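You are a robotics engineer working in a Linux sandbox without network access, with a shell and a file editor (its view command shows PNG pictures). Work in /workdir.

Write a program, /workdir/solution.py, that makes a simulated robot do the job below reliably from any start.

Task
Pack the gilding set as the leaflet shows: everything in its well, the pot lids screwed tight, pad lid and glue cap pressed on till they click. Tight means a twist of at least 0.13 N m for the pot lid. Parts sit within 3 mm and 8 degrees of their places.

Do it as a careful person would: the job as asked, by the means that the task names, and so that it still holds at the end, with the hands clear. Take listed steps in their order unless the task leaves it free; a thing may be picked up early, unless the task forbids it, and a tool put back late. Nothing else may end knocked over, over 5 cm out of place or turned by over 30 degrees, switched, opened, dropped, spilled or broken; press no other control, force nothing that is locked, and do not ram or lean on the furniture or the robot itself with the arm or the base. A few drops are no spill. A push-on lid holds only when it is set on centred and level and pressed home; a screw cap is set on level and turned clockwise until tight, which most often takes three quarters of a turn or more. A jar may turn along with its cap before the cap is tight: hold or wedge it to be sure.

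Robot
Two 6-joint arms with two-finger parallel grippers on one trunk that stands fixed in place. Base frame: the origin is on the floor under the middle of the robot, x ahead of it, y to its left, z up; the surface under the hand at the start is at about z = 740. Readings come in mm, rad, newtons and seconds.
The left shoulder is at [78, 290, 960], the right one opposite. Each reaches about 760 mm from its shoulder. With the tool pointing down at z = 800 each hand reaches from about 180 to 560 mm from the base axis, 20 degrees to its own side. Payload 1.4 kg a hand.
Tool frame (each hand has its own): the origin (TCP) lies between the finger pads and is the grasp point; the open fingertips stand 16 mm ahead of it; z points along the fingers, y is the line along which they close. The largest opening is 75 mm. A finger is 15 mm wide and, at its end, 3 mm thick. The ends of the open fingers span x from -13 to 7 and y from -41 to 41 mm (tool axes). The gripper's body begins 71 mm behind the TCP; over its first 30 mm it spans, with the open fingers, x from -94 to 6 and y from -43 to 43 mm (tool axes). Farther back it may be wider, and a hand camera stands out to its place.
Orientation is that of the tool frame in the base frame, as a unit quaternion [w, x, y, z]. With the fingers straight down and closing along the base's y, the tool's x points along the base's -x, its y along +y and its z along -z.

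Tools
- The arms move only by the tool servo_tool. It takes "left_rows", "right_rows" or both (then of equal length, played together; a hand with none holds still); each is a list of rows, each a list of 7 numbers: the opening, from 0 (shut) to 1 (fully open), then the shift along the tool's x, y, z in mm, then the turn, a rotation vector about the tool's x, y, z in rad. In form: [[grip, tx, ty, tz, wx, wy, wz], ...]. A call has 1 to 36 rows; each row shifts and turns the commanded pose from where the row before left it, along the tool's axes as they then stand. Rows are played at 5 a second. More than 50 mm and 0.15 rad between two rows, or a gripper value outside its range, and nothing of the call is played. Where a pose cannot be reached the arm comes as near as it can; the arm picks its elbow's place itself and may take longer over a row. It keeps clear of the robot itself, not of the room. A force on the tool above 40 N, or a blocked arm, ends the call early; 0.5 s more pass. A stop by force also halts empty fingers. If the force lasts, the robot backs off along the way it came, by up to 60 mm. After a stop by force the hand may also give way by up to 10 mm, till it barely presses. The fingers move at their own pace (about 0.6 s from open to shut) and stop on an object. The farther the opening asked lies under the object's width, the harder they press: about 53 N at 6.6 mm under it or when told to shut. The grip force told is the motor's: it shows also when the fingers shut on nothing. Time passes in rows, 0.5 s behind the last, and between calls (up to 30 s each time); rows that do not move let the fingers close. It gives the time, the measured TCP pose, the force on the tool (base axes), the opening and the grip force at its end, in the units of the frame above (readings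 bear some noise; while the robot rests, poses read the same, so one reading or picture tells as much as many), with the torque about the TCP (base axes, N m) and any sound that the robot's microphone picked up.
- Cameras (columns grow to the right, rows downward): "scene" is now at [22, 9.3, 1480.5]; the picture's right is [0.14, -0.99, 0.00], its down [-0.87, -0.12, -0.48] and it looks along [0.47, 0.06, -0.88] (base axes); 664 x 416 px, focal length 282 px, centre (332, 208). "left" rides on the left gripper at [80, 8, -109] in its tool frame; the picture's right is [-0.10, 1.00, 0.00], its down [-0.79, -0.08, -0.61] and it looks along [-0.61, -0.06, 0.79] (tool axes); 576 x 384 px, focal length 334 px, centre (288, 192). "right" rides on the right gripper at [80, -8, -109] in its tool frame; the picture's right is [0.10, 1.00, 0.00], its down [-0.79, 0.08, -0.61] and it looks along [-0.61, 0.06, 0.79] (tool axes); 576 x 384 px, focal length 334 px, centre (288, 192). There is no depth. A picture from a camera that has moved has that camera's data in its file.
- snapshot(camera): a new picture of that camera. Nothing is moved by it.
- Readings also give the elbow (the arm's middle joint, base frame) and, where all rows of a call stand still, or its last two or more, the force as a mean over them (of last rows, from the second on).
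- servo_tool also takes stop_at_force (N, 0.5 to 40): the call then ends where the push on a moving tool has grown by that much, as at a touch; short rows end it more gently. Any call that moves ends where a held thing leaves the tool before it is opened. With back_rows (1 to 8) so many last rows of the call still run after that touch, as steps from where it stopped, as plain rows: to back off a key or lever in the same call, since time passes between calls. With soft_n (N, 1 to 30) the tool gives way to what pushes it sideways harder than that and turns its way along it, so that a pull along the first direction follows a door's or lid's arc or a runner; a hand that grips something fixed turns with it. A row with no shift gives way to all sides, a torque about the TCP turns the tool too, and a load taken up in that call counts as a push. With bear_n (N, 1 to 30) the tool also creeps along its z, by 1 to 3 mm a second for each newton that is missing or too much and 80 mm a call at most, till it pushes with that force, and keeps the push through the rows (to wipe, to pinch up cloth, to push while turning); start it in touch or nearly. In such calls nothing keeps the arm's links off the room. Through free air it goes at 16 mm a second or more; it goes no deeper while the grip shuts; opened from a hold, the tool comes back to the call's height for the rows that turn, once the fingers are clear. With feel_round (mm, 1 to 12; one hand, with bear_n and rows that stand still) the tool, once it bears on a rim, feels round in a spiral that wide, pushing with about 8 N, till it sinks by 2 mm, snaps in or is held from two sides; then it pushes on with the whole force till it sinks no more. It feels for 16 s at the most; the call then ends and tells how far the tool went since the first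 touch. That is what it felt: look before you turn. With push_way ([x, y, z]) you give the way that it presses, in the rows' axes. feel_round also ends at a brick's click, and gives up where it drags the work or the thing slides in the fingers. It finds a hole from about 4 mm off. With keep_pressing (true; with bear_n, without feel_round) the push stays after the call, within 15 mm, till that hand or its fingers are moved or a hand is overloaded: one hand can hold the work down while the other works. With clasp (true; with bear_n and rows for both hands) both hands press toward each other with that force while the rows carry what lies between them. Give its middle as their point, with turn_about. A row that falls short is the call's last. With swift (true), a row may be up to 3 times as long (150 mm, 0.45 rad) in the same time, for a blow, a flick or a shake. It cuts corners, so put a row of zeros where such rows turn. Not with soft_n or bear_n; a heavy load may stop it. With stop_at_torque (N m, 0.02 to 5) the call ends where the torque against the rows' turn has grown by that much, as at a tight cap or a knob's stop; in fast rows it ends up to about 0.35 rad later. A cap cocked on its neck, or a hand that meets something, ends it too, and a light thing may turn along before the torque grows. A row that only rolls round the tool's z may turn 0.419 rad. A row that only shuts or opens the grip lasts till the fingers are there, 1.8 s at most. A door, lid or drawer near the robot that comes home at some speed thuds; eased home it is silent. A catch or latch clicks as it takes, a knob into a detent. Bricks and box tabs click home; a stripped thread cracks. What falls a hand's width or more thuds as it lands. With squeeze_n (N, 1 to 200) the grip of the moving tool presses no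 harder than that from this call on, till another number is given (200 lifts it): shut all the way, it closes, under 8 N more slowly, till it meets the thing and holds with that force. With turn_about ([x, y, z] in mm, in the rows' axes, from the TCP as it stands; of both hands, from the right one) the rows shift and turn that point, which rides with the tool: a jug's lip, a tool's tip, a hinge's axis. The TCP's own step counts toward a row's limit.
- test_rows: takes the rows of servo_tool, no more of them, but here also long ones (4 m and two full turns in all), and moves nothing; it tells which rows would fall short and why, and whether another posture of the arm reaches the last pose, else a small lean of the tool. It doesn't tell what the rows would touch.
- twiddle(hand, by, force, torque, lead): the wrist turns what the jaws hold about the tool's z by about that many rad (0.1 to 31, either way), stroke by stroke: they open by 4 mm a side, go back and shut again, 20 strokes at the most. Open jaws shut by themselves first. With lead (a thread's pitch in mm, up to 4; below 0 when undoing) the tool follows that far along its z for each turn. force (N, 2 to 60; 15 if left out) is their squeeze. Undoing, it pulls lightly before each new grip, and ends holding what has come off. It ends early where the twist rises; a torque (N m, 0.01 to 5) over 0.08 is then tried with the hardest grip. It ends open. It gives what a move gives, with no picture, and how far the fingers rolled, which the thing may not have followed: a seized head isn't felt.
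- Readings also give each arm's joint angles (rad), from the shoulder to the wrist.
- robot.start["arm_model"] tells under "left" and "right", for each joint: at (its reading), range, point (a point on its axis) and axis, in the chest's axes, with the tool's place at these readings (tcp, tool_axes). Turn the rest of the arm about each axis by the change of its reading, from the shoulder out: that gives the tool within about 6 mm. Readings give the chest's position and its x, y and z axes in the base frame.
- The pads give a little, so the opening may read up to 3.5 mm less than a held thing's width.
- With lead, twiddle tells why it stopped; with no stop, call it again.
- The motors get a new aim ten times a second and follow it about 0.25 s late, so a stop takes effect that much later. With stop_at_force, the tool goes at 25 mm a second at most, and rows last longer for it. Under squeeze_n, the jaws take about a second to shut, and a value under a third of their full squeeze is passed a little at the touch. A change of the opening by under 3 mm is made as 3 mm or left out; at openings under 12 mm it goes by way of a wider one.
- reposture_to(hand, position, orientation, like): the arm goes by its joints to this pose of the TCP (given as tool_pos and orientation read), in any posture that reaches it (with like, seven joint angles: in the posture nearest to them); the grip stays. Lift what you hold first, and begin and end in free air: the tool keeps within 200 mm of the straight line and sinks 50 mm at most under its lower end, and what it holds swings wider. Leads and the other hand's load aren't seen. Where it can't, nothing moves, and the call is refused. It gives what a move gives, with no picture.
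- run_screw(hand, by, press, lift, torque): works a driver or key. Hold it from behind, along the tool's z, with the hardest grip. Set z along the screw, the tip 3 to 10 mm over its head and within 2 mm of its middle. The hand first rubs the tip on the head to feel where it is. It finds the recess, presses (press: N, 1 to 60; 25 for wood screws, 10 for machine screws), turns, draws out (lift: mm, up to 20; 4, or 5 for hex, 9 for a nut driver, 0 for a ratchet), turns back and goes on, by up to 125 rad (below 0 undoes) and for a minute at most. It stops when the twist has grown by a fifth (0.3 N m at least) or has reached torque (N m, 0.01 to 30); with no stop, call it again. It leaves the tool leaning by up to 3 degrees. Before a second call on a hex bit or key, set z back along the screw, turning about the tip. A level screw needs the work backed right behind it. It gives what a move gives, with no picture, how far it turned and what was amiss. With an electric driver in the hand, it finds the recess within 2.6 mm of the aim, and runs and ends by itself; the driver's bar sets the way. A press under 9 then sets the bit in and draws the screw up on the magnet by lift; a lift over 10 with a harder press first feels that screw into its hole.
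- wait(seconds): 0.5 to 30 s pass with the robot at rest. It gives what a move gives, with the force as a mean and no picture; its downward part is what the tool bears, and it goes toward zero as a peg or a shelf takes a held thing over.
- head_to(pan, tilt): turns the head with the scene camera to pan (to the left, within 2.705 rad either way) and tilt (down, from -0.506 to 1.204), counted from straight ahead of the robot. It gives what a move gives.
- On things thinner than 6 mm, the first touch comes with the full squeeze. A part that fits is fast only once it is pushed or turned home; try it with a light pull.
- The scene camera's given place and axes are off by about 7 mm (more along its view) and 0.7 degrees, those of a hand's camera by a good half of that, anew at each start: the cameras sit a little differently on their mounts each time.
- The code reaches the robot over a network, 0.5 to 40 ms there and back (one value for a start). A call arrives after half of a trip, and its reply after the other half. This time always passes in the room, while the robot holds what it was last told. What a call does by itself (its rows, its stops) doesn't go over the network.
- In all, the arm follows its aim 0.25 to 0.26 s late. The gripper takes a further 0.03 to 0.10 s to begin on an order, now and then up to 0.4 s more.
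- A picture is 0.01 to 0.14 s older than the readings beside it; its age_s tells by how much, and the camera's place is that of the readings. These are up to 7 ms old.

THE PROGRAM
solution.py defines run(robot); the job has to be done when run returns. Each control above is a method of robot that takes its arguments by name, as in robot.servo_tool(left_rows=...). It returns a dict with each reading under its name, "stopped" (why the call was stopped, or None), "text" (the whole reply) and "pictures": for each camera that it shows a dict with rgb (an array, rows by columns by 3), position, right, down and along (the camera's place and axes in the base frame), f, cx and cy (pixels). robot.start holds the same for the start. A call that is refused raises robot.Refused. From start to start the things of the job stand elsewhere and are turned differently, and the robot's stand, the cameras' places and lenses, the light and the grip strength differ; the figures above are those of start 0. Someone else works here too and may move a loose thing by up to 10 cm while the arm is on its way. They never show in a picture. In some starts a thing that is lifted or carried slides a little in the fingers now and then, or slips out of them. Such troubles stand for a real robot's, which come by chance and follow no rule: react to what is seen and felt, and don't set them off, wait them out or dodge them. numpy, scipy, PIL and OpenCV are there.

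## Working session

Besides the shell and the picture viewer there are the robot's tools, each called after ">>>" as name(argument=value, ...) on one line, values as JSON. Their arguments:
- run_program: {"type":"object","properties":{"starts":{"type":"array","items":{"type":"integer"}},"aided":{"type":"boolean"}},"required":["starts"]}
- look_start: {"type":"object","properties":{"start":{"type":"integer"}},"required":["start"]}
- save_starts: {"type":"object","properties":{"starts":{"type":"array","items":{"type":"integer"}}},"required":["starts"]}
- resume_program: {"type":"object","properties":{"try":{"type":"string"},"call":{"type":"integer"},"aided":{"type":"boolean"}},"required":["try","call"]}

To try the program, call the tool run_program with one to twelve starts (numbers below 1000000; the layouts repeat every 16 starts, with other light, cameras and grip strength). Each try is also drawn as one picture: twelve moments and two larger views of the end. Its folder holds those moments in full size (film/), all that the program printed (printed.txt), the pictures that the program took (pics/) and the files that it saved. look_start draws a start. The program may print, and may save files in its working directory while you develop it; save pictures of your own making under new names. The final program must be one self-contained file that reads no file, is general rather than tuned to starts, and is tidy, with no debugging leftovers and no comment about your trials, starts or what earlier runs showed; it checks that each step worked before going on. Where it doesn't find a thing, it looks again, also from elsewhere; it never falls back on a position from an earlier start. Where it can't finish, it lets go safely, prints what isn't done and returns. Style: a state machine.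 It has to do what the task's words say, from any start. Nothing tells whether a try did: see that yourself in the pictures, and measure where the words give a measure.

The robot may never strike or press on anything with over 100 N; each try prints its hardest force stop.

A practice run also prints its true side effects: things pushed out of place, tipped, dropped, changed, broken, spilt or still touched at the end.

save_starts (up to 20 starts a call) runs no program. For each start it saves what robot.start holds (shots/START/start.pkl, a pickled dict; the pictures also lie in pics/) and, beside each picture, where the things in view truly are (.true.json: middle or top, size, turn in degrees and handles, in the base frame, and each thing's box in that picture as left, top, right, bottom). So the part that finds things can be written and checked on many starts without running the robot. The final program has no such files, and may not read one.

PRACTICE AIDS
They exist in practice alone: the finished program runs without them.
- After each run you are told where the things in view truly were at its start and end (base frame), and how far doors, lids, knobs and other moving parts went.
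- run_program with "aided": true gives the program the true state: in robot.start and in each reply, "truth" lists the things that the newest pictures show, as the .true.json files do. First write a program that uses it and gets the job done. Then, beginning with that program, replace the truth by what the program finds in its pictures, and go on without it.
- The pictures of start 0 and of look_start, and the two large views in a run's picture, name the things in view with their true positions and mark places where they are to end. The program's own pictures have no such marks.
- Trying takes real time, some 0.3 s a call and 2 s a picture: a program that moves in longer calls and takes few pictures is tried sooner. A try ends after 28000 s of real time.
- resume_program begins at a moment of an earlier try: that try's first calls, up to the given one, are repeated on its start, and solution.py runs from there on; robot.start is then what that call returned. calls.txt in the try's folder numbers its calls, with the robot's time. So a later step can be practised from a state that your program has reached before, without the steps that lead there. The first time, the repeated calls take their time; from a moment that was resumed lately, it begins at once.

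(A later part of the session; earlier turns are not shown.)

```bash
cd /workdir && cat src/p5_arm.py src/p6_planning.py
```

```text
# ------------------------------------------------------------------------------------------------- the arms

FULL_OPENING = 75.0
NO_PUSH = np.zeros(6)
NO_LOAD = np.zeros((0, 3))
TRAY_COLOUR = np.array([135.0, 92.0, 167.0])
HAND_CORNERS = np.array([*itertools.product([-96, 8], [-60, 60], [-57, -95]), *itertools.product([108], [-28, 28], [-98, -140]),
                         (0, -40, 16), (0, 40, 16), (-44, 0, -166)], float)
ARCH = np.array([0, -1.0, 0, 1.0, 0, 0])  # the joints' way of raising the hand without tilting it
HEADROOM = 12.0


class Mishap(Exception):
    """Something did not go as it should."""


def reach_margin(side, poses):
    """How far reported poses lie inside the arm's reach and ranges and off the robot's body; 1 is a safe distance."""
    joints, spare = solve_joints(side, poses)
    inside = np.minimum(joints - JOINT_RANGE[:, 0], JOINT_RANGE[:, 1] - joints).min(-1)
    corners = apply(poses, HAND_CORNERS)
    stand = np.maximum(corners[..., 0] - STAND_FRONT, corners[..., 2] - STAND_TOP).min(-1)
    mast = norm(corners[..., :2], axis=-1).min(-1)
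    beside = apply(inv(link_frames(side, joints)[1]) @ poses, HAND_CORNERS)
    beside[..., 2] -= np.clip(beside[..., 2], 0, UPPER_ARM)
    upper_arm = norm(beside, axis=-1).min(-1)
    return np.min([spare / 10, inside / 0.07, (stand - 6) / 8, (mast - 80) / 10, (upper_arm - 70) / 12], axis=0)


def white_balance(view):
    return TRAY_COLOUR / np.median(view.rgb[bright_purple(view)], axis=0)


def heard_click(reply):
    return any(line.startswith("heard") and ("snap" in line or "click" in line) for line in reply["text"].splitlines())


def wrench(force=(0, 0, 0), torque=(0, 0, 0)):
    return np.array([*force, *torque], float)


class Arm:
    """One arm with its gripper and camera; all poses given to it are true poses in the world."""

    def __init__(self, robot, hand):
        self.robot, self.hand, self.side = robot, hand, SIDES[hand]
        self.errors = ArmErrors(self.side)
        self.mount = nominal_mount(self.side)
        self.balance = np.ones(3)
        self.play = np.zeros(6)   # on which side of its backlash each joint lies
        self.drift = np.zeros(6)  # what the latest look at the tray adds to the learnt errors
        self.lag = np.zeros(6)    # by how much the joints trail their command in free air
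        self.pushing = False
        self.read(robot.start)
        self.command = self.reported
        self.grip = min(self.opening, FULL_OPENING)
        self.reported_mount = inv(self.reported) @ camera_pose(robot.start["pictures"][hand])

    def read(self, reply):
        w, x, y, z = reply[f"{self.hand}_orientation"]
        self.reported = frame(Rotation.from_quat([x, y, z, w]).as_matrix(), reply[f"{self.hand}_tool_pos"])
        self.opening = reply[f"{self.hand}_grip_width"]
        self.torque = np.array(reply[f"{self.hand}_wrist_torque"])

    @property
    def pose(self):
        return nudged(self.errors.true_pose(self.reported, self.play), self.drift)

    def to_reported(self, pose):
        return self.errors.reported_pose(nudged(pose, -self.drift), self.play)

    def margin(self, poses):
        return reach_margin(self.side, poses @ inv(self.errors.true_pose(poses)) @ poses)

    def joints(self, reported):
        return solve_joints(self.side, np.asarray(reported))[0]

    def follow(self, commands, pace=45.0, rest=0, **options):
        """Plays rows through the commanded poses, `pace` mm a row at most, and returns the last reply."""
        path = [self.command]
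        for command in commands:
            path += between(path[-1], command, pace, min(pace / 120, 0.14))
        turns = np.diff(self.joints(path), axis=0)
        path += path[-1:] * rest
        steps = inv(path[:-1]) @ np.array(path[1:])
        grip = np.full(len(steps), self.grip / FULL_OPENING)
        rows = np.column_stack([grip, steps[:, :3, 3], rotation_vector(steps)]).round(6).tolist()
        before = self.joints(self.reported)
        for first in range(0, len(rows), 36):
            reply = self.robot.servo_tool(**{f"{self.hand}_rows": rows[first:first + 36]}, **options)
            trouble = reply["stopped"] or ("out of reach" in reply["text"] and "a pose was out of reach")
            if trouble:
                break
        self.read(reply)
        self.command = self.reported if trouble else path[-1]
        turns[-1] += self.joints(self.reported) - before - turns.sum(0)
        for turn in turns:
            self.play = np.clip(self.play + turn / 0.002, -1, 1)
        if trouble and not ("stop_at_torque" in options and "torque" in trouble):
            raise Mishap(trouble)
        return reply

    def note_lag(self):
        if not self.pushing:
            self.lag = self.joints(self.command) - self.joints(self.reported)

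    def move(self, target, pace=15.0):
        """Goes straight to a pose through free air."""
        self.note_lag()
        self.push([(pose, NO_PUSH) for pose in between(self.pose, target, pace, min(pace / 120, 0.14))], pace=1.2 * pace)
        self.pushing = False

    def push(self, stages, point=(0, 0, 0), pace=10.0, rest=1, **options):
        """Goes through (pose, wrench) stages, bending the soft joints so that a point of the tool gives the wrench."""
        joints = self.joints(self.to_reported(np.array([pose for pose, _ in stages])))
        bends = [joint_torques(self.side, angles, point, load) / JOINT_STIFFNESS for angles, (_, load) in zip(joints, stages)]
        self.pushing = True
        return self.follow(link_frames(self.side, joints + self.lag + bends)[-1], pace, rest, **options)

    def settle(self, target, tolerance=1.0, tries=4):
        """Corrects the tool's pose till it is near the target."""
        for _ in range(tries):
            error = gap(self.pose, target)
            if norm(error[:2]) < tolerance and abs(error[2]) < 1.5 * tolerance and norm(error[3:]) < 0.012 * tolerance:
                break
            self.move(nudged(self.pose, 0.8 * error), pace=8)
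        if norm(gap(self.pose, target)[:3]) > tolerance + 6:
            raise Mishap("the hand does not get to its place")

    def outer_points(self, load):
        return np.vstack([hand_points(self.opening), hand_points(self.grip), load])

    def hover(self, pose, heights, load=NO_LOAD, least=10.0):
        """The lowest pose over a given one from which the hand can travel on."""
        poses = np.array([raised(pose, height) for height in np.arange(least, 130, 4)])
        return poses[np.argmax(clearance(widened(heights, 12), poses, self.outer_points(load)) > HEADROOM + 2)]

    def rise(self, heights, least, load=NO_LOAD):
        self.move(self.hover(self.pose, heights, load, least), pace=12)

    def arch(self, start, end, heights, load):
        """Joint angles along a way that rises just enough to clear the height map, or None."""
        line, lifts = np.linspace(start, end, 60), np.arange(0, 0.65, 0.025)
        poses = link_frames(self.side, np.clip(line[:, None] + lifts[:, None] * ARCH, *(JOINT_RANGE + [0.02, -0.02]).T))[-1]
        free = clearance(widened(heights, 12), self.errors.true_pose(poses), self.outer_points(load)) > HEADROOM
        free &= reach_margin(self.side, poses) > 0
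        needed = maximum_filter1d(free.argmax(1), 9)
        if not free[np.arange(60), needed].all():
            return None
        lift = np.max(lifts[needed] - 0.012 * abs(np.arange(60) - np.arange(60)[:, None]), axis=1)
        top = np.clip(line + lift[:, None] * ARCH, *(JOINT_RANGE + [0.02, -0.02]).T)
        return np.vstack([np.linspace(start, top[0], 20), top, np.linspace(top[-1], end, 20)])

    def way(self, target, heights, load=NO_LOAD):
        """Joint angles from here to a pose, clear of the height map with the hand and its load, or None."""
        start, end = self.joints([self.command, self.to_reported(target)])
        ways = [self.arch(start, end, heights, load)]
        if ways[0] is None:
            middle = [(start[0] + end[0]) / 2, 0.2, 1.6, 1.2, np.pi / 2, (start[5] + end[5]) / 2]
            ways = [self.arch(start, middle, heights, load), self.arch(middle, end, heights, load)]
        return None if any(way is None for way in ways) else np.vstack(ways)

    def travel(self, target, heights, load=NO_LOAD, pace=36.0):
        """Goes joint by joint to a pose, starting and stopping gently."""
        self.drift, self.pushing = np.zeros(6), False
        joints = self.way(target, heights, load)
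        if joints is None:
            raise Mishap("no clear way")
        path = link_frames(self.side, joints)[-1]
        steps = gap(path[:-1], path[1:])
        run = np.append(0, np.cumsum(np.maximum(norm(steps[:, :3], axis=1) / pace, norm(steps[:, 3:], axis=1) / 0.13)))
        share = np.linspace(0, 1, int(1.3 * run[-1]) + 3)[1:]
        marks = run[-1] * (share - 0.3 * np.sin(2 * np.pi * share) / (2 * np.pi))
        self.follow(link_frames(self.side, np.column_stack([np.interp(marks, run, angles) for angles in joints.T]))[-1], rest=1)
        if norm(gap(self.pose, target)[:3]) > 30:
            self.command = self.reported
            raise Mishap("the hand did not arrive")

    def set_grip(self, opening, squeeze=200):
        self.grip = float(np.clip(opening, 0, FULL_OPENING))
        self.follow([self.command], rest=3 if squeeze < 200 else 1, squeeze_n=squeeze)

    def snapshot(self):
        picture = self.robot.snapshot(camera=self.hand)["pictures"][self.hand]
        self.reported = camera_pose(picture) @ inv(self.reported_mount)
        self.last_picture = picture
        return picture

    def look(self):
        return self.view_of(self.snapshot())

    def view_of(self, picture):
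        return View(picture, self.pose @ self.mount, self.balance, gripper_cover(picture, self.side, self.mount, self.opening))

    def usable(self, poses, heights):
        """Those of the poses that the hand can travel to."""
        poses = poses[clearance(widened(heights, 12), poses, hand_points(FULL_OPENING)) > HEADROOM + 4]
        return poses[self.margin(poses) > 2]

    def viewpoints(self, target, distance, heights, dip=0.3):
        """Tool poses from which the camera sees a point `dip` beyond its picture's middle."""
        yaw, pitch, bank = np.meshgrid(np.radians(np.arange(-180, 180, 15)), np.radians(np.arange(-40, 31, 10)),
                                       np.radians([-15, 0, 15]))
        poses = spin(2, yaw.ravel()) @ spin(1, pitch.ravel()) @ spin(0, bank.ravel()) @ FINGERS_DOWN
        poses[:, :3, 3] = target - place_of(poses, place_of(self.mount, distance * unit(np.array([0, -dip, 1]))))
        return self.usable(poses, heights)

    def coverage(self, poses, points):
        """How well the camera would show each point from each tool pose, with the fingers shut (0 to 1)."""
        picture = self.last_picture
        free = (~gripper_cover(picture, self.side, self.mount, 0)).astype(np.float32)
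        free = cv2.erode(free, np.ones((61, 61)), borderValue=0)
        cameras = poses @ self.mount
        local = apply(inv(cameras), points)
        pixels = local[..., :2] / np.maximum(local[..., 2:], 5) * picture["f"] + [picture["cx"], picture["cy"]]
        distance = norm(local, axis=-1)
        slant = np.arccos((cameras[:, None, 2, 3] - points[:, 2]) / distance)
        shown = free[np.clip(pixels[..., 1], 0, free.shape[0] - 1).astype(int), np.clip(pixels[..., 0], 0, free.shape[1] - 1).astype(int)]
        return shown * ramp(distance, 500, 310) * (0.4 + 0.6 * ramp(slant, 0.25, 0.5)) * ramp(slant, 1.15, 0.9)


# ---------------------------------------------------------------------------------------------------- planning

YAWS = spin(2, np.arange(24) * np.pi / 12)
PITCHES = np.radians([0] + [sign * angle for sign in (-1, 1) for angle in (10, 20, 30, 38, 45, 52, 60, 68, 80, 90, 100, 115, 128, 138)])
REACH_IN, LET_GO = 15.0, 7.0  # how much wider than a part the fingers open
TRANSFER_COST = 2.5


def pad_depth(kind):
    """How far along the tool's z a part is held."""
    return 13.0 if kind.name == "cap" else 11.0


def grip_pose(kind, pitch, height):
    """The tool in a part's frame, closing along y, with the lowest corner of its fingertips at a height."""
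    depth = pad_depth(kind)
    return shift(z=height + (16 - depth) * np.cos(pitch) + 6 * abs(np.sin(pitch))) @ spin(1, pitch) @ FINGERS_DOWN @ shift(z=-depth)


def squared_up(part):
    """A round part's pose, turned about its axis till its x is level; any other part's pose as it is."""
    if part.kind.symmetry != ROUND or lean(part.pose) < 0.1:
        return part.pose
    axis = part.pose[:3, 2]
    level = unit(np.cross(UP, axis))
    return frame(np.array([level, np.cross(axis, level), axis]).T, part.pose[:3, 3])


@dataclass
class Transfer:
    """One carry: the arm, its pose in the part's frame, and where the part is put."""
    arm: Arm
    grasp: np.ndarray
    target: np.ndarray
    final: bool


class Planner:
    """Finds the cheapest chain of carries that takes a part to its goal, setting it down between them if need be."""

    def __init__(self, arms, room, heights, part, random, whim):
        self.arms, self.room, self.part, self.random, self.whim = arms, room, part, random, whim
        self.heights, self.roomy = heights, widened(heights, 6)
        kind = part.kind
        self.lying = lean(part.pose) > 1
        self.alike = YAWS[::24 // kind.symmetry]
        styles = list(itertools.product(YAWS[::6 if kind.symmetry == 1 else 24], kind.grip_heights,
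                                        PITCHES if self.lying else PITCHES[abs(PITCHES) < 1.2]))
        self.grips = np.array([face @ grip_pose(kind, pitch, height) for face, height, pitch in styles])
        self.grip_costs = np.array([0.4 * kind.grip_heights.index(height) for _, height, _ in styles])

    def costs(self, places, opening, least=0.5):
        """What it costs to hold the part, by place, turn that looks the same, arm and grip; endless where it can't be."""
        poses = places[:, None, None] @ self.alike[:, None] @ self.grips
        points = hand_points(opening)
        clear = (poses[..., 2, 2] < -0.3) & (abs(poses[..., 2, 1]) < 0.6)
        clear[clear] = clearance(self.heights, poses[clear], points) > least
        chosen = poses[clear]
        costs = np.full((len(self.arms),) + clear.shape, np.inf)
        if len(chosen):
            common = ((np.arccos(np.minimum(-chosen[:, 2, 2], 1)) / 0.7) ** 2 + 3 * chosen[:, 2, 1] ** 2
                      + 1.5 * ramp(clearance(self.roomy, chosen, points), least, least - 4))
            for index, arm in enumerate(self.arms):
                margin = np.minimum(arm.margin(chosen), arm.margin(raised(chosen, 60)))
                unseen = clearance(self.heights, chosen, np.linspace((0, 0, 11), arm.mount[:3, 3], 24)[3:]) < 3
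                costs[index][clear] = np.where(margin > 1, common + 1.5 * ramp(margin, 3.5, 1) + 4 * unseen, np.inf)
        return np.moveaxis(costs + self.whim * self.random.random(costs.shape), 0, 2)

    def rests(self):
        """Poses in which the part can be set down on the board: standing, or lying as it does now."""
        kind, around = self.part.kind, widened(self.heights, 44)
        spots = [place_of(self.room.board, (u, v, 0)) for v in (-120, -85, -20, 45, 110) for u in np.arange(-330, 331, 30)]
        spots = [spot for spot in spots if around[tuple(cells(spot))] <= BOARD_TOP]
        wishes = itertools.product((350, 430), (-260, -170, -60, 40, 140, 250))
        chosen = {int(np.argmin([norm(spot[:2] - wish) for spot in spots])) for wish in wishes if spots}
        postures = list(YAWS[:24 // kind.symmetry])
        if self.lying:
            side = max(spin(0, np.pi / 2) @ YAWS[::6], key=lambda pose: pose[2, :3] @ self.part.pose[2, :3])
            postures += list(YAWS @ resting(kind, side @ shift(*-kind.middle)))
        return np.array([upright(*spots[index], heading(self.room.tray)) @ posture for index in chosen for posture in postures])

    def plan(self, goal):
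        """The first carry of the cheapest chain, or None."""
        width, places = self.part.kind.width, goal[None]
        picks = self.costs(self.part.pose[None], width + REACH_IN)[0] + self.grip_costs
        puts = 1.5 * self.costs(places, width + LET_GO, 0.3)
        onward = puts.min((0, 1))
        rests = self.rests() if (picks + onward).min() > picks.min() + onward.min() + TRANSFER_COST else ()
        if len(rests):
            at_rests = self.costs(rests, width + REACH_IN)
            for _ in range(3):
                by_rests = at_rests + (at_rests + onward + self.grip_costs).min((1, 2, 3), keepdims=True) + TRANSFER_COST
                onward = np.minimum(onward, by_rests.min((0, 1)))
            places, puts = np.concatenate([places, rests]), np.concatenate([puts, by_rests])
        if not np.isfinite((picks + onward).min()):
            return None
        first, arm, grip = np.unravel_index((picks + onward).argmin(), picks.shape)
        place, last = np.unravel_index(puts[..., arm, grip].argmin(), puts.shape[:2])
        return Transfer(self.arms[arm], self.alike[first] @ self.grips[grip],
                        places[place] @ self.alike[last] @ inv(self.alike[first]), place == 0)


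def plan_strokes(arms, heights, lid):
    """The arm, and its poses from the start to the end of the best clockwise stroke about a lid, or None."""
    kind, best = KINDS["lid"], None
    turns = np.radians(np.arange(400, -400, -10))
    for arm, pitch in itertools.product(arms, np.radians([0, -10, -20, -30, -38])):
        poses = lid @ spin(2, turns) @ grip_pose(kind, pitch, 4.5)
        good = (arm.margin(poses) > 1.3) & (clearance(heights, poses, hand_points(kind.width + 12)) > 0.5)
        good[1:] &= abs(np.diff(arm.joints(poses), axis=0)).max(1) < 0.6
        for fine, run in itertools.groupby(range(len(turns)), good.__getitem__):
            run = list(run)
            rating = min(len(run), 17) + 6 * pitch + 0.02 * len(run)
            if fine and len(run) > 3 and (best is None or rating > best[0]):
                spare = max(len(run) - 17, 0) // 2
                best = rating, arm, poses[run[spare:spare + 17]]
    return best and best[1:]
```

```bash
cd /workdir && cat src/p3_parts.py src/p4_room.py src/p4b_finding.py
```

```text
# ----------------------------------------------------------------------------------------------- the parts

class Solid:
    """A convex piece of a part.  Its colour names the rule by which its silhouette is looked for."""

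    def __init__(self, corners, colour=None, clear=False):
        self.corners, self.colour, self.clear = corners, colour, clear
        self.planes = np.unique(ConvexHull(corners).equations.round(4), axis=0)

    def silhouette(self, eye, spacing):
        middle = self.corners.mean(0)
        along = unit(middle - eye)
        across = unit(np.cross(along, [0.6, 0.8, 0.01]))
        rays = self.corners - eye
        flat = rays @ np.array([across, np.cross(along, across)]).T / (rays @ along)[:, None]
        rim = self.corners[cv2.convexHull((1000 * flat).astype(np.float32), returnPoints=False)[:, 0]]
        return trace(rim, self.colour, spacing, lambda points, tangents: unit(np.cross(tangents, points - eye)))

    def hides(self, points, eye, behind=False):
        """Whether the solid lies before the points as seen from the eye, or also behind them."""
        height = points @ self.planes[:, :3].T + self.planes[:, 3] + 0.25
        climb = (eye - points) @ self.planes[:, :3].T
        crossing = -height / np.where(abs(climb) < 1e-9, 1e-9, climb)
        enter = np.where(climb < 0, crossing, -np.inf).max(1)
        return np.where(climb >= 0, crossing, np.inf).min(1) > (enter if behind else np.maximum(enter, 0))


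def block(width, depth, bottom, top, rounding=0.0, bevel=0.0):
    levels = [(bottom, bevel), (bottom + bevel, 0), (top - bevel, 0), (top, bevel)] if bevel else [(bottom, 0), (top, 0)]
    return np.vstack([rectangle(width - 2 * cut, depth - 2 * cut, z, max(rounding - cut, 0)) for z, cut in levels])


def turned(*profile):
    return np.vstack([circle(radius, z, 28) for radius, z in profile])


def ring(radius, z, colour, upward):
    """The edge of a band round a turned part; `upward` is 1 if the colour lies below it, -1 if above."""
    return trace(circle(radius, z), colour, 1.5, lambda points, _: np.tile(upward * UP, (len(points), 1)))


def star_shape(radius, z):
    angles = np.pi / 2 + np.arange(10) * np.pi / 5
    return np.column_stack([np.cos(angles), np.sin(angles), np.zeros(10)]) * np.tile([radius, 0.42 * radius], 5)[:, None] + [0, 0, z]


def heart_shape(scale, offset, z):
    t = -np.linspace(0, 2 * np.pi, 48, endpoint=False)
    y = 13 * np.cos(t) - 5 * np.cos(2 * t) - 2 * np.cos(3 * t) - np.cos(4 * t)
    return np.column_stack([16 * np.sin(t) ** 3 * scale, y * scale + offset, np.full(len(t), z)])


ROUND = 24


@dataclass(eq=False)
class Kind:
    """A sort of part: its shape, its looks and where it may be gripped."""
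    name: str
    symmetry: int          # how often it repeats in a turn
    body: Solid            # the room that it takes
    solids: list           # pieces whose silhouettes show
    marks: list            # further edges that show
    colour: str            # the colour by which it is spotted ...
    patch: np.ndarray      # ... and the corners of the piece that has it
    width: float           # between the fingers
    grip_heights: tuple    # of the fingertips over its underside

    def __post_init__(self):
        self.size = np.ptp(self.body.corners, axis=0)
        self.middle = np.array([0, 0, self.size[2] / 2])

    def outline(self, view, pose):
        """The edges that a camera can see of the part."""
        eye = place_of(inv(pose), view.pose[:3, 3])
        spacing = max(1.5, 2.5 * norm(eye) / view.focal)
        outlines = []
        for solid in self.solids:
            outline = solid.silhouette(eye, spacing)
            for other in self.solids:
                if other is not solid and other.clear == solid.clear:
                    outline = outline.where(~other.hides(outline.points, eye, other.colour == solid.colour))
            outlines.append(outline)
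        for mark in self.marks:
            seen = np.arange(len(mark.points)) % round(spacing / 1.5) == 0
            for solid in self.solids:
                seen &= solid.clear | ~solid.hides(mark.points, eye)
            outlines.append(mark.where(seen))
        return Outline.join(outlines)

    def patch_in(self, view, pose):
        """The convex outline of the coloured piece in a picture; a single point if it is hidden."""
        points = self.patch
        if self.colour in ("red", "sky") and len(self.solids) > 1:
            eye = place_of(inv(pose), view.pose[:3, 3])
            seen = ~np.any([solid.hides(points, eye) for solid in self.solids], axis=0)
            points = points[seen] if seen.any() else points[:1]
        return cv2.convexHull(view.project(apply(pose, points)).astype(np.float32))


def pot_kind(colour):
    flakes = [block(31, 31, 3, 18.4, 1.2, 1.2), turned((14.2, 15), (14.2, 25.2))]
    glass = [block(35.8, 35.8, 0, 21, 2.2, 1.5), turned((15.3, 15), (15.3, 30))]
    return Kind(f"{colour} pot", 4, Solid(np.vstack([block(36, 36, 0, 21, 2), circle(15.5, 30, 12)])),
                [Solid(piece, colour) for piece in flakes] + [Solid(piece, "any", True) for piece in glass],
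                [flat_trace(circle(16.1, 25), "neck", 1.5)], colour, np.vstack(flakes), 36, (15, 7))


def sponge_kind(width):
    foam = block(51, width - 0.25, 0, 24.25, 1.5, 1)
    return Kind("sponge", 2, Solid(block(51, width, 0, 25)), [Solid(foam, "black")], [], "black", foam, width, (15,))


POT_COLOURS = ("magenta", "gold", "blue", "green")
LID_SHAPE = turned((18.45, 0), (18.45, 10.45), (17.65, 11.25))
PAD_SHAPES = [block(34.5, 34.5, 0, 9.6, 1.5, 1), block(31.75, 31.75, 5, 14, 2)]
STAMP_SHAPE = block(23.6, 23.6, 0, 41.6, 1.5, 1)
HANDLE_SHAPE = turned((11.8, 0), (12.8, 1), (12.8, 15), (12.8, 28.7))
CAP_SHAPE = turned((7.75, 0), (7.75, 20.9), (6.75, 21.9))
KINDS = {kind.name: kind for kind in [
    *map(pot_kind, POT_COLOURS),
    sponge_kind(17),
    Kind("lid", ROUND, Solid(turned((19, 0), (19, 11))), [Solid(LID_SHAPE, "black")],
         [flat_trace(circle(18.8, 9.75), "brim", 1.5)], "black", LID_SHAPE, 38, (3,)),
    Kind("pad", 4, Solid(np.vstack([block(35, 35, 0, 10), rectangle(27, 27, 19)])),
         [Solid(piece, "black") for piece in PAD_SHAPES] + [Solid(block(26, 26, 14, 18, 1), "any")],
         [], "black", np.vstack(PAD_SHAPES), 35, (5.5, 3)),
    Kind("pad lid", 4, Solid(block(35, 35, 0, 12)), [],
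         [flat_trace(rectangle(34.25, 34.25, 1, 3), "rim", 1.5), flat_trace(rectangle(34, 34, 11.5, 3), "rim", 1.5)],
         "clear", rectangle(34, 34, 11.5), 35, (3,)),
    Kind("star", 1, Solid(block(24, 24, 0, 42)), [Solid(STAMP_SHAPE, "any")],
         [flat_trace(star_shape(10.4, 41.6), "black", 1.5)], "black", star_shape(8.5, 41.6), 24, (25, 16)),
    Kind("heart", 1, Solid(block(24, 24, 0, 42)), [Solid(STAMP_SHAPE, "any")],
         [flat_trace(heart_shape(0.59, 1, 41.6), "light", 1.5)], "brown", STAMP_SHAPE, 24, (25, 16)),
    Kind("brush", ROUND, Solid(turned((13, 0), (15, 55), (12, 63))),
         [Solid(HANDLE_SHAPE, "red"), Solid(turned((12.8, 29), (12.8, 42.25)), "any"),
          Solid(turned((14, 42.25), (15.25, 55.1), (14.5, 58), (12.5, 61), (3, 63)), "any")],
         [ring(12.8, 29, "red", 1)], "red", HANDLE_SHAPE, 27, (24,)),
    Kind("dropper", ROUND, Solid(turned((12, 0), (12, 38), (2, 60))),
         [Solid(turned((11.1, 0), (12.1, 1), (12.1, 38), (7.25, 43)), "any"), Solid(turned((6, 43), (6, 47), (1.5, 59.6)), "any")],
         [ring(12.1, 31.1, "sky", -1), ring(12.1, 36.4, "sky", 1)], "sky", turned((12.1, 31.1), (12.1, 36.4)), 24, (22,)),
    Kind("cap", ROUND, Solid(turned((8, 0), (8, 22))), [Solid(CAP_SHAPE, "sky")], [], "sky", CAP_SHAPE, 16, (5,))]}
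COUNTS = {name: {"lid": 4, "sponge": 2}.get(name, 1) for name in KINDS}


@dataclass(eq=False)
class Part:
    kind: Kind
    pose: np.ndarray

    @property
    def middle(self):
        return place_of(self.pose, self.kind.middle)

    @property
    def corners(self):
        return apply(self.pose, self.kind.body.corners)

    def covers(self, eye, ray):
        """Whether a ray meets the part."""
        far, eye = apply(inv(self.pose), [eye + 2000 * ray, eye])
        return self.kind.body.hides(far[None], eye)[0]


def in_sight(outline, pose, view, parts):
    """The piece of an outline that none of the parts hides."""
    for part in parts:
        local = inv(part.pose)
        grown = apply(local @ pose, outline.points) - part.kind.middle
        eye = place_of(local, view.pose[:3, 3]) - part.kind.middle
        outline = outline.where(~part.kind.body.hides(0.93 * grown + part.kind.middle, 0.93 * eye + part.kind.middle))
    return outline


# ------------------------------------------------------------------------------------------------ obstacles

CELL, MAP_CORNER, MAP_SHAPE = 2.0, np.array([-100.0, -900.0]), (650, 900)
LEAFLET_WIDTH, LEAFLET_DEPTH, LEAFLET_HEIGHT = 430.0, 153.0, 266.0
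LEAFLET_PICTURES = np.array([(102.0, 24, 42), (-107, 26, 46), (-155, 112, 194)])
TABLE_RIM = 75.0
STAND_FRONT, STAND_TOP = 160.0, 893.0


def cells(points):
    return np.clip(np.round((points[..., :2] - MAP_CORNER) / CELL).astype(int), 0, np.array(MAP_SHAPE) - 1)


def pile(heights, points, height, margin=0.0):
    """Raises a height map over the convex footprint of some points."""
    ring = circle(margin, corners=8)
    hull = cv2.convexHull(cells((points[:, None] + ring).reshape(-1, 3))[:, ::-1].astype(np.int32))
    x, y, width, depth = cv2.boundingRect(hull)
    patch = cv2.fillConvexPoly(np.zeros((depth, width), np.float32), hull - [x, y], float(height))
    np.maximum(heights[y:y + depth, x:x + width], patch, out=heights[y:y + depth, x:x + width])


def widened(heights, margin):
    size = 2 * round(margin / CELL) + 1
    return cv2.dilate(heights, cv2.getStructuringElement(cv2.MORPH_ELLIPSE, (size, size)))


def clearance(heights, poses, points):
    """How high the lowest of some points, carried by each pose, stays over a height map."""
    world = apply(poses, points)
    index = cells(world)
    return (world[..., 2] - heights[index[..., 0], index[..., 1]]).min(-1)


def hand_points(opening):
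    """Points on the fingers, the gripper's body, the camera and the wrist, in the tool frame."""
    profile = [(6, z) for z in (16, 8, 0, -12, -25, -38, -50, -62)] + [
        (0, 16), (-6, 16), (-13, 8), (-21, 0), (-31, -10), (-42, -21), (-52, -29), (-63, -36), (-80, -44), (-98, -51), (-98, -64)]
    fingers = [(x, sign * (opening / 2 + outer * np.interp(z, [-50, -12, 16], [24, 8, 3])), z)
               for x, z in profile for sign in (-1, 1) for outer in (0, 1)]
    body = itertools.product(np.linspace(-96, 8, 7), np.linspace(-46, 46, 7), [-64])
    back = itertools.product([-96, 8], np.linspace(-46, 46, 5), [-85, -108])
    camera = [(x, y, z) for x, z in ((28, -116), (48, -116), (66, -116), (85, -105), (104, -120), (88, -138)) for y in (-26, -9, 9, 26)]
    wrist = [point + [-44, 0, z] for point in circle(42, corners=10) for z in (-130, -180)]
    return np.array([*fingers, *body, *back, *camera, *wrist], float)


def patches(view, colour):
    """Convex outlines of the patches of one colour, the largest first."""
    mask = ((view.maps[colour] > 0.6) * view.open).astype(np.uint8)
    mask = cv2.morphologyEx(mask, cv2.MORPH_CLOSE, np.ones((5, 5), np.uint8))
    hulls = [cv2.convexHull(contour).astype(np.float32)
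             for contour in cv2.findContours(mask, cv2.RETR_EXTERNAL, cv2.CHAIN_APPROX_SIMPLE)[0]]
    return sorted((hull for hull in hulls if cv2.contourArea(hull) > 4), key=cv2.contourArea, reverse=True)


def centroid(hull):
    moments = cv2.moments(hull)
    return np.array([moments["m10"], moments["m01"]]) / moments["m00"] if moments["m00"] > 1 else hull[:, 0].mean(0)


def find_leaflet(view, tray):
    """The middle of the leaflet's foot (y to the back), from its three dark pictures, or None."""
    spots = np.array([centroid(hull) for hull in patches(view, "purple")[1:4]])
    if len(spots) < 3:
        return None
    fit = least_squares(lambda p: (view.project(apply(upright(*p[:2], TABLE_TOP, p[2]), LEAFLET_PICTURES)) - spots).ravel(),
                        [*place_of(tray, (0, 200, 0))[:2], heading(tray)], x_scale=[200, 200, 1])
    return upright(*fit.x[:2], TABLE_TOP, fit.x[2]) if abs(fit.fun).max() < 5 else None


class Room:
    """The fixed things: table, board, tray, leaflet and the robot's own posts."""

    def __init__(self, tray, leaflet):
        self.tray = tray
        self.board = tray @ shift(*BOARD_CENTRE, BOARD_TOP - TRAY_TOP)
        self.leaflet = self.board @ shift(0, BOARD_SIZE[1] / 2 + 40, TABLE_TOP - BOARD_TOP) if leaflet is None else leaflet
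        self.heights = np.zeros(MAP_SHAPE, np.float32)
        pile(self.heights, apply(self.board, rectangle(1700, 900) + [0, 450 - BOARD_SIZE[1] / 2 - TABLE_RIM, 0]), TABLE_TOP)
        pile(self.heights, apply(self.board, rectangle(*BOARD_SIZE)), BOARD_TOP)
        for corner in rectangle(TRAY_SIZE[0] - 16, TRAY_SIZE[1] - 16):
            pile(self.heights, apply(tray, rectangle(34, 34) + corner), BOARD_TOP + 7)
        pile(self.heights, apply(tray, rectangle(*TRAY_SIZE)), TRAY_TOP)
        for back in np.arange(0, LEAFLET_DEPTH, 4):
            strip = rectangle(LEAFLET_WIDTH, LEAFLET_DEPTH - back) + [0, (LEAFLET_DEPTH + back) / 2, 0]
            pile(self.heights, apply(self.leaflet, strip), TABLE_TOP + (back + 4) * LEAFLET_HEIGHT / LEAFLET_DEPTH, 8)
        for post in (SHOULDER, SHOULDER * [1, -1, 1], np.zeros(3)):
            pile(self.heights, circle(70) + post, 1050)

    def ground(self, point):
        """Height of the table, the board or the tray under a point."""
        if (abs(place_of(inv(self.tray), point)[:2]) < np.array(TRAY_SIZE) / 2).all():
            return TRAY_TOP
        return BOARD_TOP if (abs(place_of(inv(self.board), point)[:2]) < np.array(BOARD_SIZE) / 2).all() else TABLE_TOP

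    def supports(self, point):
        """Planes on which a part near a point may rest: the ground, and slopes down from the board's edge."""
        local = place_of(inv(self.board), point)
        planes = [shift(z=height) for height in {self.ground(point + corner) for corner in rectangle(16, 16)}]
        for quarter in range(4):
            edge = spin(2, quarter * np.pi / 2) @ shift(x=BOARD_SIZE[quarter % 2] / 2)
            beyond, along, _ = place_of(inv(edge), local)
            if -8 < beyond < 26 and abs(along) < BOARD_SIZE[1 - quarter % 2] / 2 + 15:
                planes += [self.board @ edge @ spin(1, slope) for slope in (0.3, 0.5)]
        return planes

    def bears(self, part):
        """Whether a part that stands level could do so here, given the board's edge."""
        inside = (np.array(BOARD_SIZE) / 2 - abs(apply(inv(self.board), [part.middle, *part.corners])[:, :2])).min(1)
        return inside[0] > -3 if part.corners[:, 2].min() > (TABLE_TOP + BOARD_TOP) / 2 else inside.max() < 4

    def in_the_open(self, point, eye):
        """Whether a point lies over the table, within the arms' reach, and is not behind the leaflet."""
        ray = np.linspace(point + 25 * UP, eye, 40)[:20]
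        return (self.heights[tuple(cells(point))] >= TABLE_TOP and point[0] > STAND_FRONT
                and np.hypot(point[0] - SHOULDER[0], abs(point[1]) - SHOULDER[1]) < 760
                and clearance(self.heights, np.eye(4), ray) > 0)


# ------------------------------------------------------------------------------------------- finding the parts

LEVEL, SLOPING, ANY_TILT = 0.012, 0.08, 0.25
PLAUSIBLE, CLEAR, CERTAIN = 0.55, 0.8, 0.92


@dataclass(eq=False)
class Sighting(Part):
    """A part as fitted to a picture.  A rating of 1 is as good as its kind usually gets; evidence counts edges."""
    rating: float = 0.0
    evidence: float = 0.0
    tilt: float = LEVEL


def tilt_of(part):
    return SLOPING if abs(wrap(lean(part.pose), np.pi / 2)) > 0.08 else LEVEL


def resting(kind, poses):
    poses = np.array(poses).reshape(-1, 4, 4)
    poses[:, 2, 3] = -apply(poses, kind.body.corners)[..., 2].min(1)
    return poses


def postures(kind):
    """How a part can stand, and how it can lie, on a level plane, with every turn that looks different."""
    turns = spin(2, np.arange(24) * np.pi / 12)
    standing = turns[:24 // (4 if kind.symmetry == 1 else kind.symmetry)]
    lying = turns[:{"lid": 0, "pad": 0, "pad lid": 0, "sponge": 12, "cap": 12}.get(kind.name, 24)] @ spin(0, np.pi / 2)
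    return resting(kind, standing), resting(kind, lying)


POSTURES = {name: postures(kind) for name, kind in KINDS.items()}
USUAL_SHARE = {"gold pot": 0.55, "magenta pot": 0.66, "blue pot": 0.66, "green pot": 0.66, "brush": 0.7, "dropper": 0.7, "star": 0.75}


def inner_pixels(hull):
    """Pixels spread over a convex outline."""
    corners = hull[np.linspace(0, len(hull) - 1, 10).astype(int), 0]
    middle = centroid(hull)
    return np.vstack([middle + (corners - middle) * share for share in (0.45, 0.8)])


def sight(view, kind, pose, tilt=LEVEL, reach=3.0, hidden_by=(), floor=0.0):
    """Fits a part to a picture, from a guess that may be off by `reach` mm.  Edges below `floor` do not show."""
    def outline_in(view, pose):
        outline = in_sight(kind.outline(view, pose), pose, view, hidden_by)
        return outline.where(apply(pose, outline.points)[:, 2] > floor)

    pixels = np.clip(reach * view.focal / norm(pose[:3, 3] - view.pose[:3, 3]), 2.5, 16)
    fit = fit_pose([view], pose, outline_in, (pixels, max(pixels / 2, 2), 1.7, 1.5),
                   [reach, reach, 25 * tilt, tilt, tilt, 0.2], pivot=kind.middle)
    colour = 1.0
    if kind.colour != "clear":
        colour = 0.55 + 0.45 * min(sample(view.maps[kind.colour], inner_pixels(kind.patch_in(view, fit.pose))).mean() / 0.3, 1)
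    rating = colour * fit.count / (fit.count / max(fit.share, 0.01) + 8) / USUAL_SHARE.get(kind.name, 0.85)
    return Sighting(kind, fit.pose, rating, rating * fit.count ** 0.5, tilt)


def slide_to(view, pose, plane, point, pixel):
    """The pose slid along a plane till a point of it shows at a pixel."""
    eye, ray, anchor = view.pose[:3, 3], view.rays(pixel), place_of(pose, point)
    return shift(*eye + ray * ((anchor - eye) @ plane[:3, 2]) / (ray @ plane[:3, 2]) - anchor) @ pose


def scan(view, kind, plane, posture, pixel):
    """The place on a plane, near a pixel, where a part in some posture best meets the edges and its colour."""
    centre = kind.patch.mean(0)
    pose = slide_to(view, plane @ posture, plane, centre, pixel)
    outline = kind.outline(view, pose)
    points = apply(pose, outline.points)
    pixels = view.project(points)
    along = view.project(points + 0.2 * outline.tangents @ pose[:3, :3].T) - pixels
    directions = np.round(np.arctan2(along[:, 0], -along[:, 1]) * 8 / np.pi).astype(int) % 8
    span = 18 * view.focal / norm(pose[:3, 3] - view.pose[:3, 3])
    steps = np.round(np.linspace(-span, span, 25)).astype(int)

    def window(pixels):
        x, y = np.round(pixels).astype(int).T[..., None, None]
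        return np.clip(y + steps[:, None], 0, view.rgb.shape[0] - 1), np.clip(x + steps, 0, view.rgb.shape[1] - 1)

    score = view.edge_maps[(directions[:, None, None], *window(pixels))].mean(0)
    if kind.colour != "clear":
        score *= 0.3 + view.maps[kind.colour][window(inner_pixels(kind.patch_in(view, pose)))].mean(0)
    row, column = np.unravel_index(score.argmax(), score.shape)
    return score.max(), slide_to(view, pose, plane, centre, pixel + steps[[column, row]])


def clear_lid_spots(room, view):
    """Pixels at which thin bright lines form a square of the pad lid's size."""
    pale = cv2.GaussianBlur(view.rgb.min(2), (0, 0), 0.8)
    lines = np.clip(pale / (cv2.medianBlur(np.clip(pale, 0, 255).astype(np.uint8), 9) + 10.0) - 0.96, 0, 0.12)
    x, y = np.meshgrid(*[np.arange(-240, 240, 1.25)] * 2)
    points = np.stack([x, y, np.full(x.shape, 11.5)], -1) + view.on_level(view.centre * [1, 0.6], BOARD_TOP)
    plan = sample((lines * cv2.erode(view.open, np.ones((7, 7)))).astype(np.float32), view.project(points))
    best = np.zeros(plan.shape, np.float32)
    for turn in np.arange(12) * np.pi / 24:
        sides = []
        for quarter in range(4):
            side = apply(spin(2, turn + quarter * np.pi / 2), [(17, -14, 0), (17, 14, 0)])[:, :2] / 1.25 + 20
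            stroke = cv2.line(np.zeros((41, 41), np.float32), *(side * 16).astype(int), 1.0, 2, cv2.LINE_8, 4)
            sides.append(cv2.filter2D(plan, -1, stroke / stroke.sum()))
        best = np.maximum(best, np.sort(sides, axis=0)[:2].mean(0))
    rows, columns = np.nonzero((best == cv2.dilate(best, np.ones((25, 25)))) & (best > 0.008))
    spots = [points[rows[i], columns[i]] for i in np.argsort(-best[rows, columns])]
    return [view.project(spot) for spot in spots if room.in_the_open(spot, view.pose[:3, 3])][:8]


def weighed(room, sighting):
    """The sighting, rated down if it has the part rest in an unusual or impossible way."""
    weight = {LEVEL: 1.0, SLOPING: 0.97, ANY_TILT: 0.85}[sighting.tilt]
    weight *= 0.85 if lean(sighting.pose) > 1 and sighting.kind.name != "cap" else 1
    weight *= 0.8 if sighting.tilt == LEVEL and not room.bears(sighting) else 1
    return Sighting(sighting.kind, sighting.pose, weight * sighting.rating, weight * sighting.evidence, sighting.tilt)


def best_sighting(room, view, kind, pixel):
    """The best fit of one kind near a pixel."""
    standing, lying = POSTURES[kind.name]
    planes = room.supports(view.on_level(pixel, BOARD_TOP + kind.patch[:, 2].mean()))
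    fits = []
    for postures in (standing, lying):
        if fits and kind.name != "cap" and max(fit.rating for fit in fits) > CERTAIN:
            break
        for plane in (plane for plane in planes if postures is standing or not lean(plane)):
            guesses = sorted((scan(view, kind, plane, posture, pixel) for posture in postures), key=lambda guess: -guess[0])
            for _, pose in guesses[:2]:
                fit = sight(view, kind, pose, SLOPING if lean(plane) else LEVEL)
                fits.append(weighed(room, fit))
                if kind.symmetry == 1 and fit.rating > 0.3:
                    fits += [weighed(room, sight(view, kind, fit.pose @ spin(2, quarter * np.pi / 2), fit.tilt, 1.5))
                             for quarter in (1, 2, 3)]
    return max(fits, key=lambda fit: fit.evidence)


def spot_parts(room, view, kinds, known, wanted=lambda spot: True):
    """Sightings of some kinds at the wanted spots, leaving out what the known parts account for."""
    eye, sightings = view.pose[:3, 3], []
    for colour in sorted({kind.colour for kind in kinds}, key=lambda colour: (colour == "clear", colour)):
        if colour == "clear":
            seeds = [(pixel, None) for pixel in clear_lid_spots(room, view)]
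        else:
            seeds = [(centroid(patch), patch) for patch in patches(view, colour)[:40]]
        for pixel, patch in seeds:
            spot = view.on_level(pixel, BOARD_TOP + 12)
            if not (wanted(spot) and room.in_the_open(spot, eye)):
                continue
            for kind in (kind for kind in kinds if kind.colour == colour):
                usual = cv2.contourArea(kind.patch_in(view, shift(*spot - 12 * UP))) + 20
                settled = known + [sighting for sighting in sightings if sighting.rating > CERTAIN]
                if ((patch is None or 0.15 < cv2.contourArea(patch) / usual < 2.6)
                        and not any(part.covers(eye, view.rays(pixel)) for part in settled)):
                    sightings.append(best_sighting(room, view, kind, pixel))
    return sightings


def sort_out(sightings, known=()):
    """The best sightings that neither overlap nor make more parts of a kind than the set has."""
    parts = list(known)
    for sighting in sorted(sightings, key=lambda sighting: -sighting.rating):
        if (sighting.rating > PLAUSIBLE and all(norm(sighting.middle - part.middle) > 23 for part in parts)
                and sum(part.kind is sighting.kind for part in parts) < COUNTS[sighting.kind.name]):
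            parts.append(sighting)
    return parts[len(known):]


def hollowness(view, cap):
    """Above zero if the cap's underside shows as a dark hole in a lighter ring, below zero if as an even disc."""
    hole, ring = (np.median(sample(view.rgb[..., 2], view.project(apply(cap, np.vstack([circle(radius) for radius in radii])))))
                  for radii in ((1.5, 3, 4.2), (6.9,)))
    return np.clip(0.82 - hole / (ring + 1), -0.2, 0.4)
```

```bash
cd /workdir && cat dev/rec.py dev/x_r.py dev/build.py dev/fv.py; cat layouts.txt | head -30; ls runs | tail -5
```

```text
# ---- development recorder
import pickle, time, io, os, sys, builtins
np.set_printoptions(precision=2, suppress=True, linewidth=200)
_LOG = open("log.txt", "w"); _REC = open("rec.pkl", "wb"); _T0 = time.time()
NAMES={'pot lid':'lid','set sponge':'sponge','felt glue pad':'pad','glue pad lid':'pad lid','new star stamp':'star','new heart stamp':'heart','stubby dusting brush':'brush','tacky glue dropper':'dropper','dropper cap':'cap',**{f'{c} flake pot':f'{c} pot' for c in('magenta','gold','blue','green')}}
G = {}
def log(*a):
    builtins.print(*a, file=_LOG); _LOG.flush()
def print(*a): log("!!", *a)
def rec(**k):
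    pickle.dump(k, _REC); _REC.flush()
def fmt(v): return np.array2string(np.asarray(v) * [1, 1, 1, 57.3, 57.3, 57.3], precision=1)
def f1(v): return np.array2string(np.asarray(v), precision=1)
class Spy:
    def __init__(s, robot): s._r = robot; s.start = robot.start; s.n = 0; s.t = 0; s.truth = robot.start.get("truth"); s.last = robot.start; s.Refused = robot.Refused; s.k = 0; s.name = os.path.basename(os.getcwd())
    def __getattr__(s, name):
        f = getattr(s._r, name)
        def call(**k):
            s.n += 1
            r = f(**k); s.t = r.get("time_s", s.t)
            if name != "snapshot":
                s.last = r
                extra = [l for l in r["text"].split("\n") if not l.startswith(("time_s", "left_", "right_", "chest", "head pan", "left joints allow", "right joints allow", "truth"))]
                if extra or r.get("stopped"): log(f"  [{s.n} {s.t}] {name}", {a: b for a, b in k.items() if "rows" not in a}, "STOP:", r.get("stopped"), "|", " / ".join(extra)[:400])
            else:
                s.truth = r.get("truth"); p = r["pictures"][k["camera"]]
                os.makedirs("p", exist_ok=True); cv2.imwrite(f"p/{s.n}.png", p["rgb"][..., ::-1])
                rec(kind="pic", n=s.n, cam=k["camera"], meta={a: b for a, b in p.items() if a != "rgb"}, truth=r.get("truth"))
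            return r
        return call
def truth_of(part):
    job = G["job"]; tray = job.bench.room.tray
    c = [t for t in job.robot.truth or [] if NAMES.get(t["name"]) == part.kind.name]
    if not c: return ""
    W = tray @ inv(upright(*np.round((tray[:2, 3] - [32, 0]) / 50) * 50 + [32, 0], 768, -np.pi / 2))
    t = min(c, key=lambda t: norm(place_of(W, t["centre"]) - part.middle))
    return f"est-true {f1(part.middle - place_of(W, t['centre']))} tilt {57.3*lean(part.pose):.0f}/{t['tilt']} yaw {57.3*(heading(part.pose)-heading(W)):.0f}/{t['yaw']:.0f}"
def spy(cls, name):
    def deco(after):
        old = getattr(cls, name)
        def new(self, *a, **k):
            r = old(self, *a, **k); after(self, r, *a, **k); return r
        setattr(cls, name, new)
    return deco
def N(): return G["job"].robot.n
@spy(Arm, "look")
def _(self, v):
    v.n = N(); rec(kind="view", n=v.n, hand=self.hand, pose=v.pose, mount=self.mount, opening=self.opening, balance=self.balance, reported=self.reported, play=self.play.copy())
@spy(Bench, "look")
def _(self, v, arm, *a, **k): rec(kind="placed", n=v.n, pose=v.pose, placed=v.placed); G["look"] = f"v{v.n}{'' if v.placed else ' unplaced'} drift {fmt(arm.drift)}"
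def fit_note(tag, part, extra):
    log(f"   {tag} {part.kind.name} {G.get('look')} {extra} {truth_of(part)}"); rec(kind="fit", tag=tag, n=int(G["look"].split()[0][1:]), name=part.kind.name, pose=part.pose, width=part.kind.width)
@spy(Bench, "find_again")
def _(self, s, view, part): fit_note("again", s or part, s and f"r{s.rating:.2f} moved {norm(s.middle - part.middle):.0f}")
@spy(Bench, "keep_in_sight")
def _(self, ok, arm, part, reach): fit_note("keep", part, f"{ok} r{G['ff'][-1].rating:.2f}")
@spy(Bench, "follow_part")
def _(self, s, *a): G["ff"] = G.get("ff", [])[-3:] + [s]
@spy(Bench, "sits_at")
def _(self, ok, view, part, goal): fit_note("sits", part, f"{ok} " + " ".join(f"[r{s.rating:.2f} e{s.evidence:.1f} {f1(s.middle - place_of(goal, s.kind.middle))} {57.3*lean(s.pose):.0f}]" for s in G["ff"]))
@spy(Bench, "adopt")
def _(self, r, s): log("   adopted", [(p.kind.name, round(float(p.rating), 2)) for p in self.parts if p in s], "missing", [k.name for k in self.missing_kinds(self.parts)])
@spy(Bench, "find_room")
def _(self, r, *a): log("room", r, self.room and self.room.tray[:3, 3]); self.room and rec(kind="room", tray=self.room.tray, leaflet=self.room.leaflet, start_truth=self.robot.start.get("truth"))
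@spy(Planner, "plan")
def _(self, t, goal): log("   plan", t and f"{t.arm.hand} final {t.final} pitch {57.3*np.arctan2(np.hypot(*t.grasp[:2,2]), -t.grasp[2,2]) * np.sign(-t.grasp[2,0]):.0f} z {t.grasp[2,3]:.0f} to {f1(t.target[:3,3])} margins {t.arm.margin(squared_up(self.part) @ t.grasp):.1f} {t.arm.margin(t.target @ t.grasp):.1f}")
_watch = Hold.watch
def _w(self, *a, **k):
    h = self.held @ shift(*self.kind.middle); f = _watch(self, *a, **k)
    fit_note("watch", Part(self.kind, self.part.pose), f"s{f.share:.2f} n{f.count:.0f} moved {fmt(gap(h, self.held @ shift(*self.kind.middle)))}"); return f
Hold.watch = _w
@spy(Hold, "__init__")
def _(self, r, bench, arm, part): log("   gripped", arm.opening, "off plan", fmt(gap(inv(G["job"].transfer.grasp) @ inv(squared_up(part)) @ part.pose, self.held)))
def forces(arm):
    r = arm.robot.last; return f"F {f1(r[arm.hand + '_ft_force'])} T {np.array(r[arm.hand + '_wrist_torque'])} w {arm.opening}"
@spy(Hold, "push")
def _(self, r, stages, point=(0, 0, 0), *a, **k): log(f"     push [{N()}] {f1(stages[-1][1])} err {fmt(gap(G['job'].transfer.target @ shift(*point), self.pose @ shift(*point)))} {forces(self.arm)}")
@spy(Arm, "push")
def _(self, r, stages, *a, **k):
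    if G.get("state") == "screw": log(f"     turn [{N()}] {len(stages)} err {fmt(gap(stages[-1][0], self.pose))} {forces(self)}")
class _P(pickle.Pickler):
    def persistent_id(s, o):
        if isinstance(o, Spy): return "robot"
        if isinstance(o, Kind): return ("kind", o.name, o.width)
        if isinstance(o, type) and globals().get(o.__name__) is o and o.__module__ == __name__: return ("class", o.__name__)
class _U(pickle.Unpickler):
    def persistent_load(s, i):
        if i == "robot": return s.robot
        return globals()[i[1]] if i[0] == "class" else KINDS[i[1]] if KINDS[i[1]].width == i[2] else sponge_kind(i[2])
def _state(name):
    old = getattr(Job, name)
    def new(self):
        G["job"] = self; G["state"] = name
        log(f"{name.upper()} [{N()}] t{self.robot.t:.0f} real{time.time() - _T0:.0f}", self.step or "")
        os.makedirs("ck", exist_ok=True)
        with open(f"ck/{N()}_{name}.pkl", "wb") as f: _P(f).dump(self)
        return old(self)
    setattr(Job, name, new)
for _s in State:
    if _s is not State.DONE: _state(_s.name.lower())
def restore(robot, run, n, name):
    robot = Spy(robot); robot.n = n
    u = _U(open(f"/workdir/runs/{run}/ck/{n}_{name}.pkl", "rb")); u.robot = robot; job = G["job"] = u.load()
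    job.bench.room and rec(kind="room", tray=job.bench.room.tray, leaflet=job.bench.room.leaflet)
    return job
def run(robot):
    Job(Spy(robot)).run()
def run(robot):
    job = restore(robot, "021_start8", 974, "choose")
    job.steps = [s for s in job.steps if s.name in ("dropper", "cap")]
    job.run(State.CHOOSE)
import glob,sys
src=''.join(open(f).read() for f in sorted(glob.glob('/workdir/src/p*.py')))
open('/workdir/dev/prog.py','w').write(src)
if len(sys.argv)>1:
    extra='' if sys.argv[1]=='final' else open('/workdir/dev/rec.py').read()+''.join(open(f).read() for f in sys.argv[1:] if f!='dev')
    open('/workdir/solution.py','w').write(src+extra)
# fv.py run n n n ... : overlays of the fits at these views (suffix r = raw too)
from ov import *
import sys
R=Run(sys.argv[1]); ims=[]
for a in sys.argv[2:]:
    n=int(a.rstrip('rf')); v=R.view(n)
    if a.endswith('f'): ims.append(np.clip(v.rgb,0,255).astype(np.uint8)); continue
    f=[f for f in R.fits if f['n']==n][-1]; k=KINDS[f['name']]; k=k if k.width==f['width'] else sponge_kind(f['width'])
    if a.endswith('r'): ims.append(overlay(v,k,f['pose'],260,False,half=42))
    ims.append(overlay(v,k,f['pose'],260,half=42)); cv2.putText(ims[-1],str(n),(3,14),0,.5,(255,255,0))
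mont(ims,3 if any(a.endswith('f') for a in sys.argv[2:]) else 6)
START 0 ['time_s', 'things']
   blue flake pot [422.0, 301.0, 766.0] [36.0, 36.0, 30.0] -143.0 0 [751.0, 781.0] 
   felt glue pad [280.0, -93.0, 757.0] [35.0, 35.0, 19.0] -145.0 19 [740.0, 774.0] 
   glue pad lid [447.0, -230.0, 757.0] [35.0, 35.0, 12.0] -90.0 0 [751.0, 763.0] 
   gold flake pot [398.0, 407.0, 766.0] [36.0, 36.0, 30.0] 132.0 0 [751.0, 781.0] 
   green flake pot [308.0, 442.0, 760.0] [36.0, 36.0, 30.0] 102.0 20 [740.0, 780.0] 
   magenta flake pot [598.0, 124.0, 766.0] [36.0, 36.0, 30.0] -96.0 0 [751.0, 781.0] 
   new heart stamp [474.0, -274.0, 772.0] [24.0, 24.0, 42.0] -1.0 0 [751.0, 793.0] 
   new star stamp [402.0, -303.0, 772.0] [24.0, 24.0, 42.0] 57.0 0 [751.0, 793.0] 
   pot lid [332.0, 350.0, 756.0] [38.0, 37.0, 11.0] -90.0 0 [751.0, 762.0] 
   pot lid [356.0, 74.0, 756.0] [38.0, 37.0, 11.0] 113.0 0 [751.0, 762.0] 
   pot lid [357.0, 261.0, 756.0] [38.0, 37.0, 11.0] -108.0 0 [751.0, 762.0] 
   pot lid [507.0, 480.0, 745.0] [38.0, 37.0, 11.0] -99.0 0 [740.0, 751.0] 
   set sponge [326.0, -236.0, 763.0] [17.0, 51.0, 25.0] 66.0 0 [751.0, 776.0] 
   set sponge [547.0, -198.0, 763.0] [17.0, 51.0, 25.0] -128.0 0 [751.0, 776.0] 
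   stubby dusting brush [362.0, -62.0, 782.0] [30.0, 30.0, 63.0] -108.0 0 [751.0, 814.0] 
   tacky glue dropper [320.0, -342.0, 770.0] [24.0, 24.0, 60.0] -133.0 0 [740.0, 800.0] 
START 1 ['time_s', 'things']
   blue flake pot [464.0, 336.0, 766.0] [36.0, 36.0, 30.0] 80.0 0 [751.0, 781.0] 
   dropper cap [618.0, -67.0, 748.0] [16.0, 16.0, 22.0] 4.0 90 [740.0, 756.0] 
   felt glue pad [488.0, -411.0, 749.0] [35.0, 35.0, 19.0] -69.0 0 [740.0, 759.0] 
   gilding set project board [447.0, 0.0, 748.0] [740.0, 310.0, 17.0] -90.0 0 [740.0, 757.0] 
   gold flake pot [400.0, 312.0, 766.0] [36.0, 36.0, 30.0] -46.0 0 [751.0, 781.0] 
   green flake pot [376.0, 233.0, 766.0] [36.0, 36.0, 30.0] 38.0 0 [751.0, 781.0] 
   new heart stamp [515.0, -347.0, 772.0] [24.0, 24.0, 42.0] 77.0 0 [751.0, 793.0] 
   new star stamp [412.0, -279.0, 772.0] [24.0, 24.0, 42.0] -48.0 0 [751.0, 793.0] 
   pot lid [287.0, 106.0, 755.0] [38.0, 37.0, 11.0] -66.0 32 [736.0, 773.0] 
   pot lid [332.0, 300.0, 756.0] [38.0, 37.0, 11.0] -90.0 0 [751.0, 762.0] 
   pot lid [365.0, 110.0, 756.0] [38.0, 37.0, 11.0] -123.0 0 [751.0, 762.0] 
   pot lid [552.0, 358.0, 756.0] [38.0, 37.0, 11.0] 117.0 0 [751.0, 762.0] 
019_start0
020_start8
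021_start8
022_start8
023_start8
```

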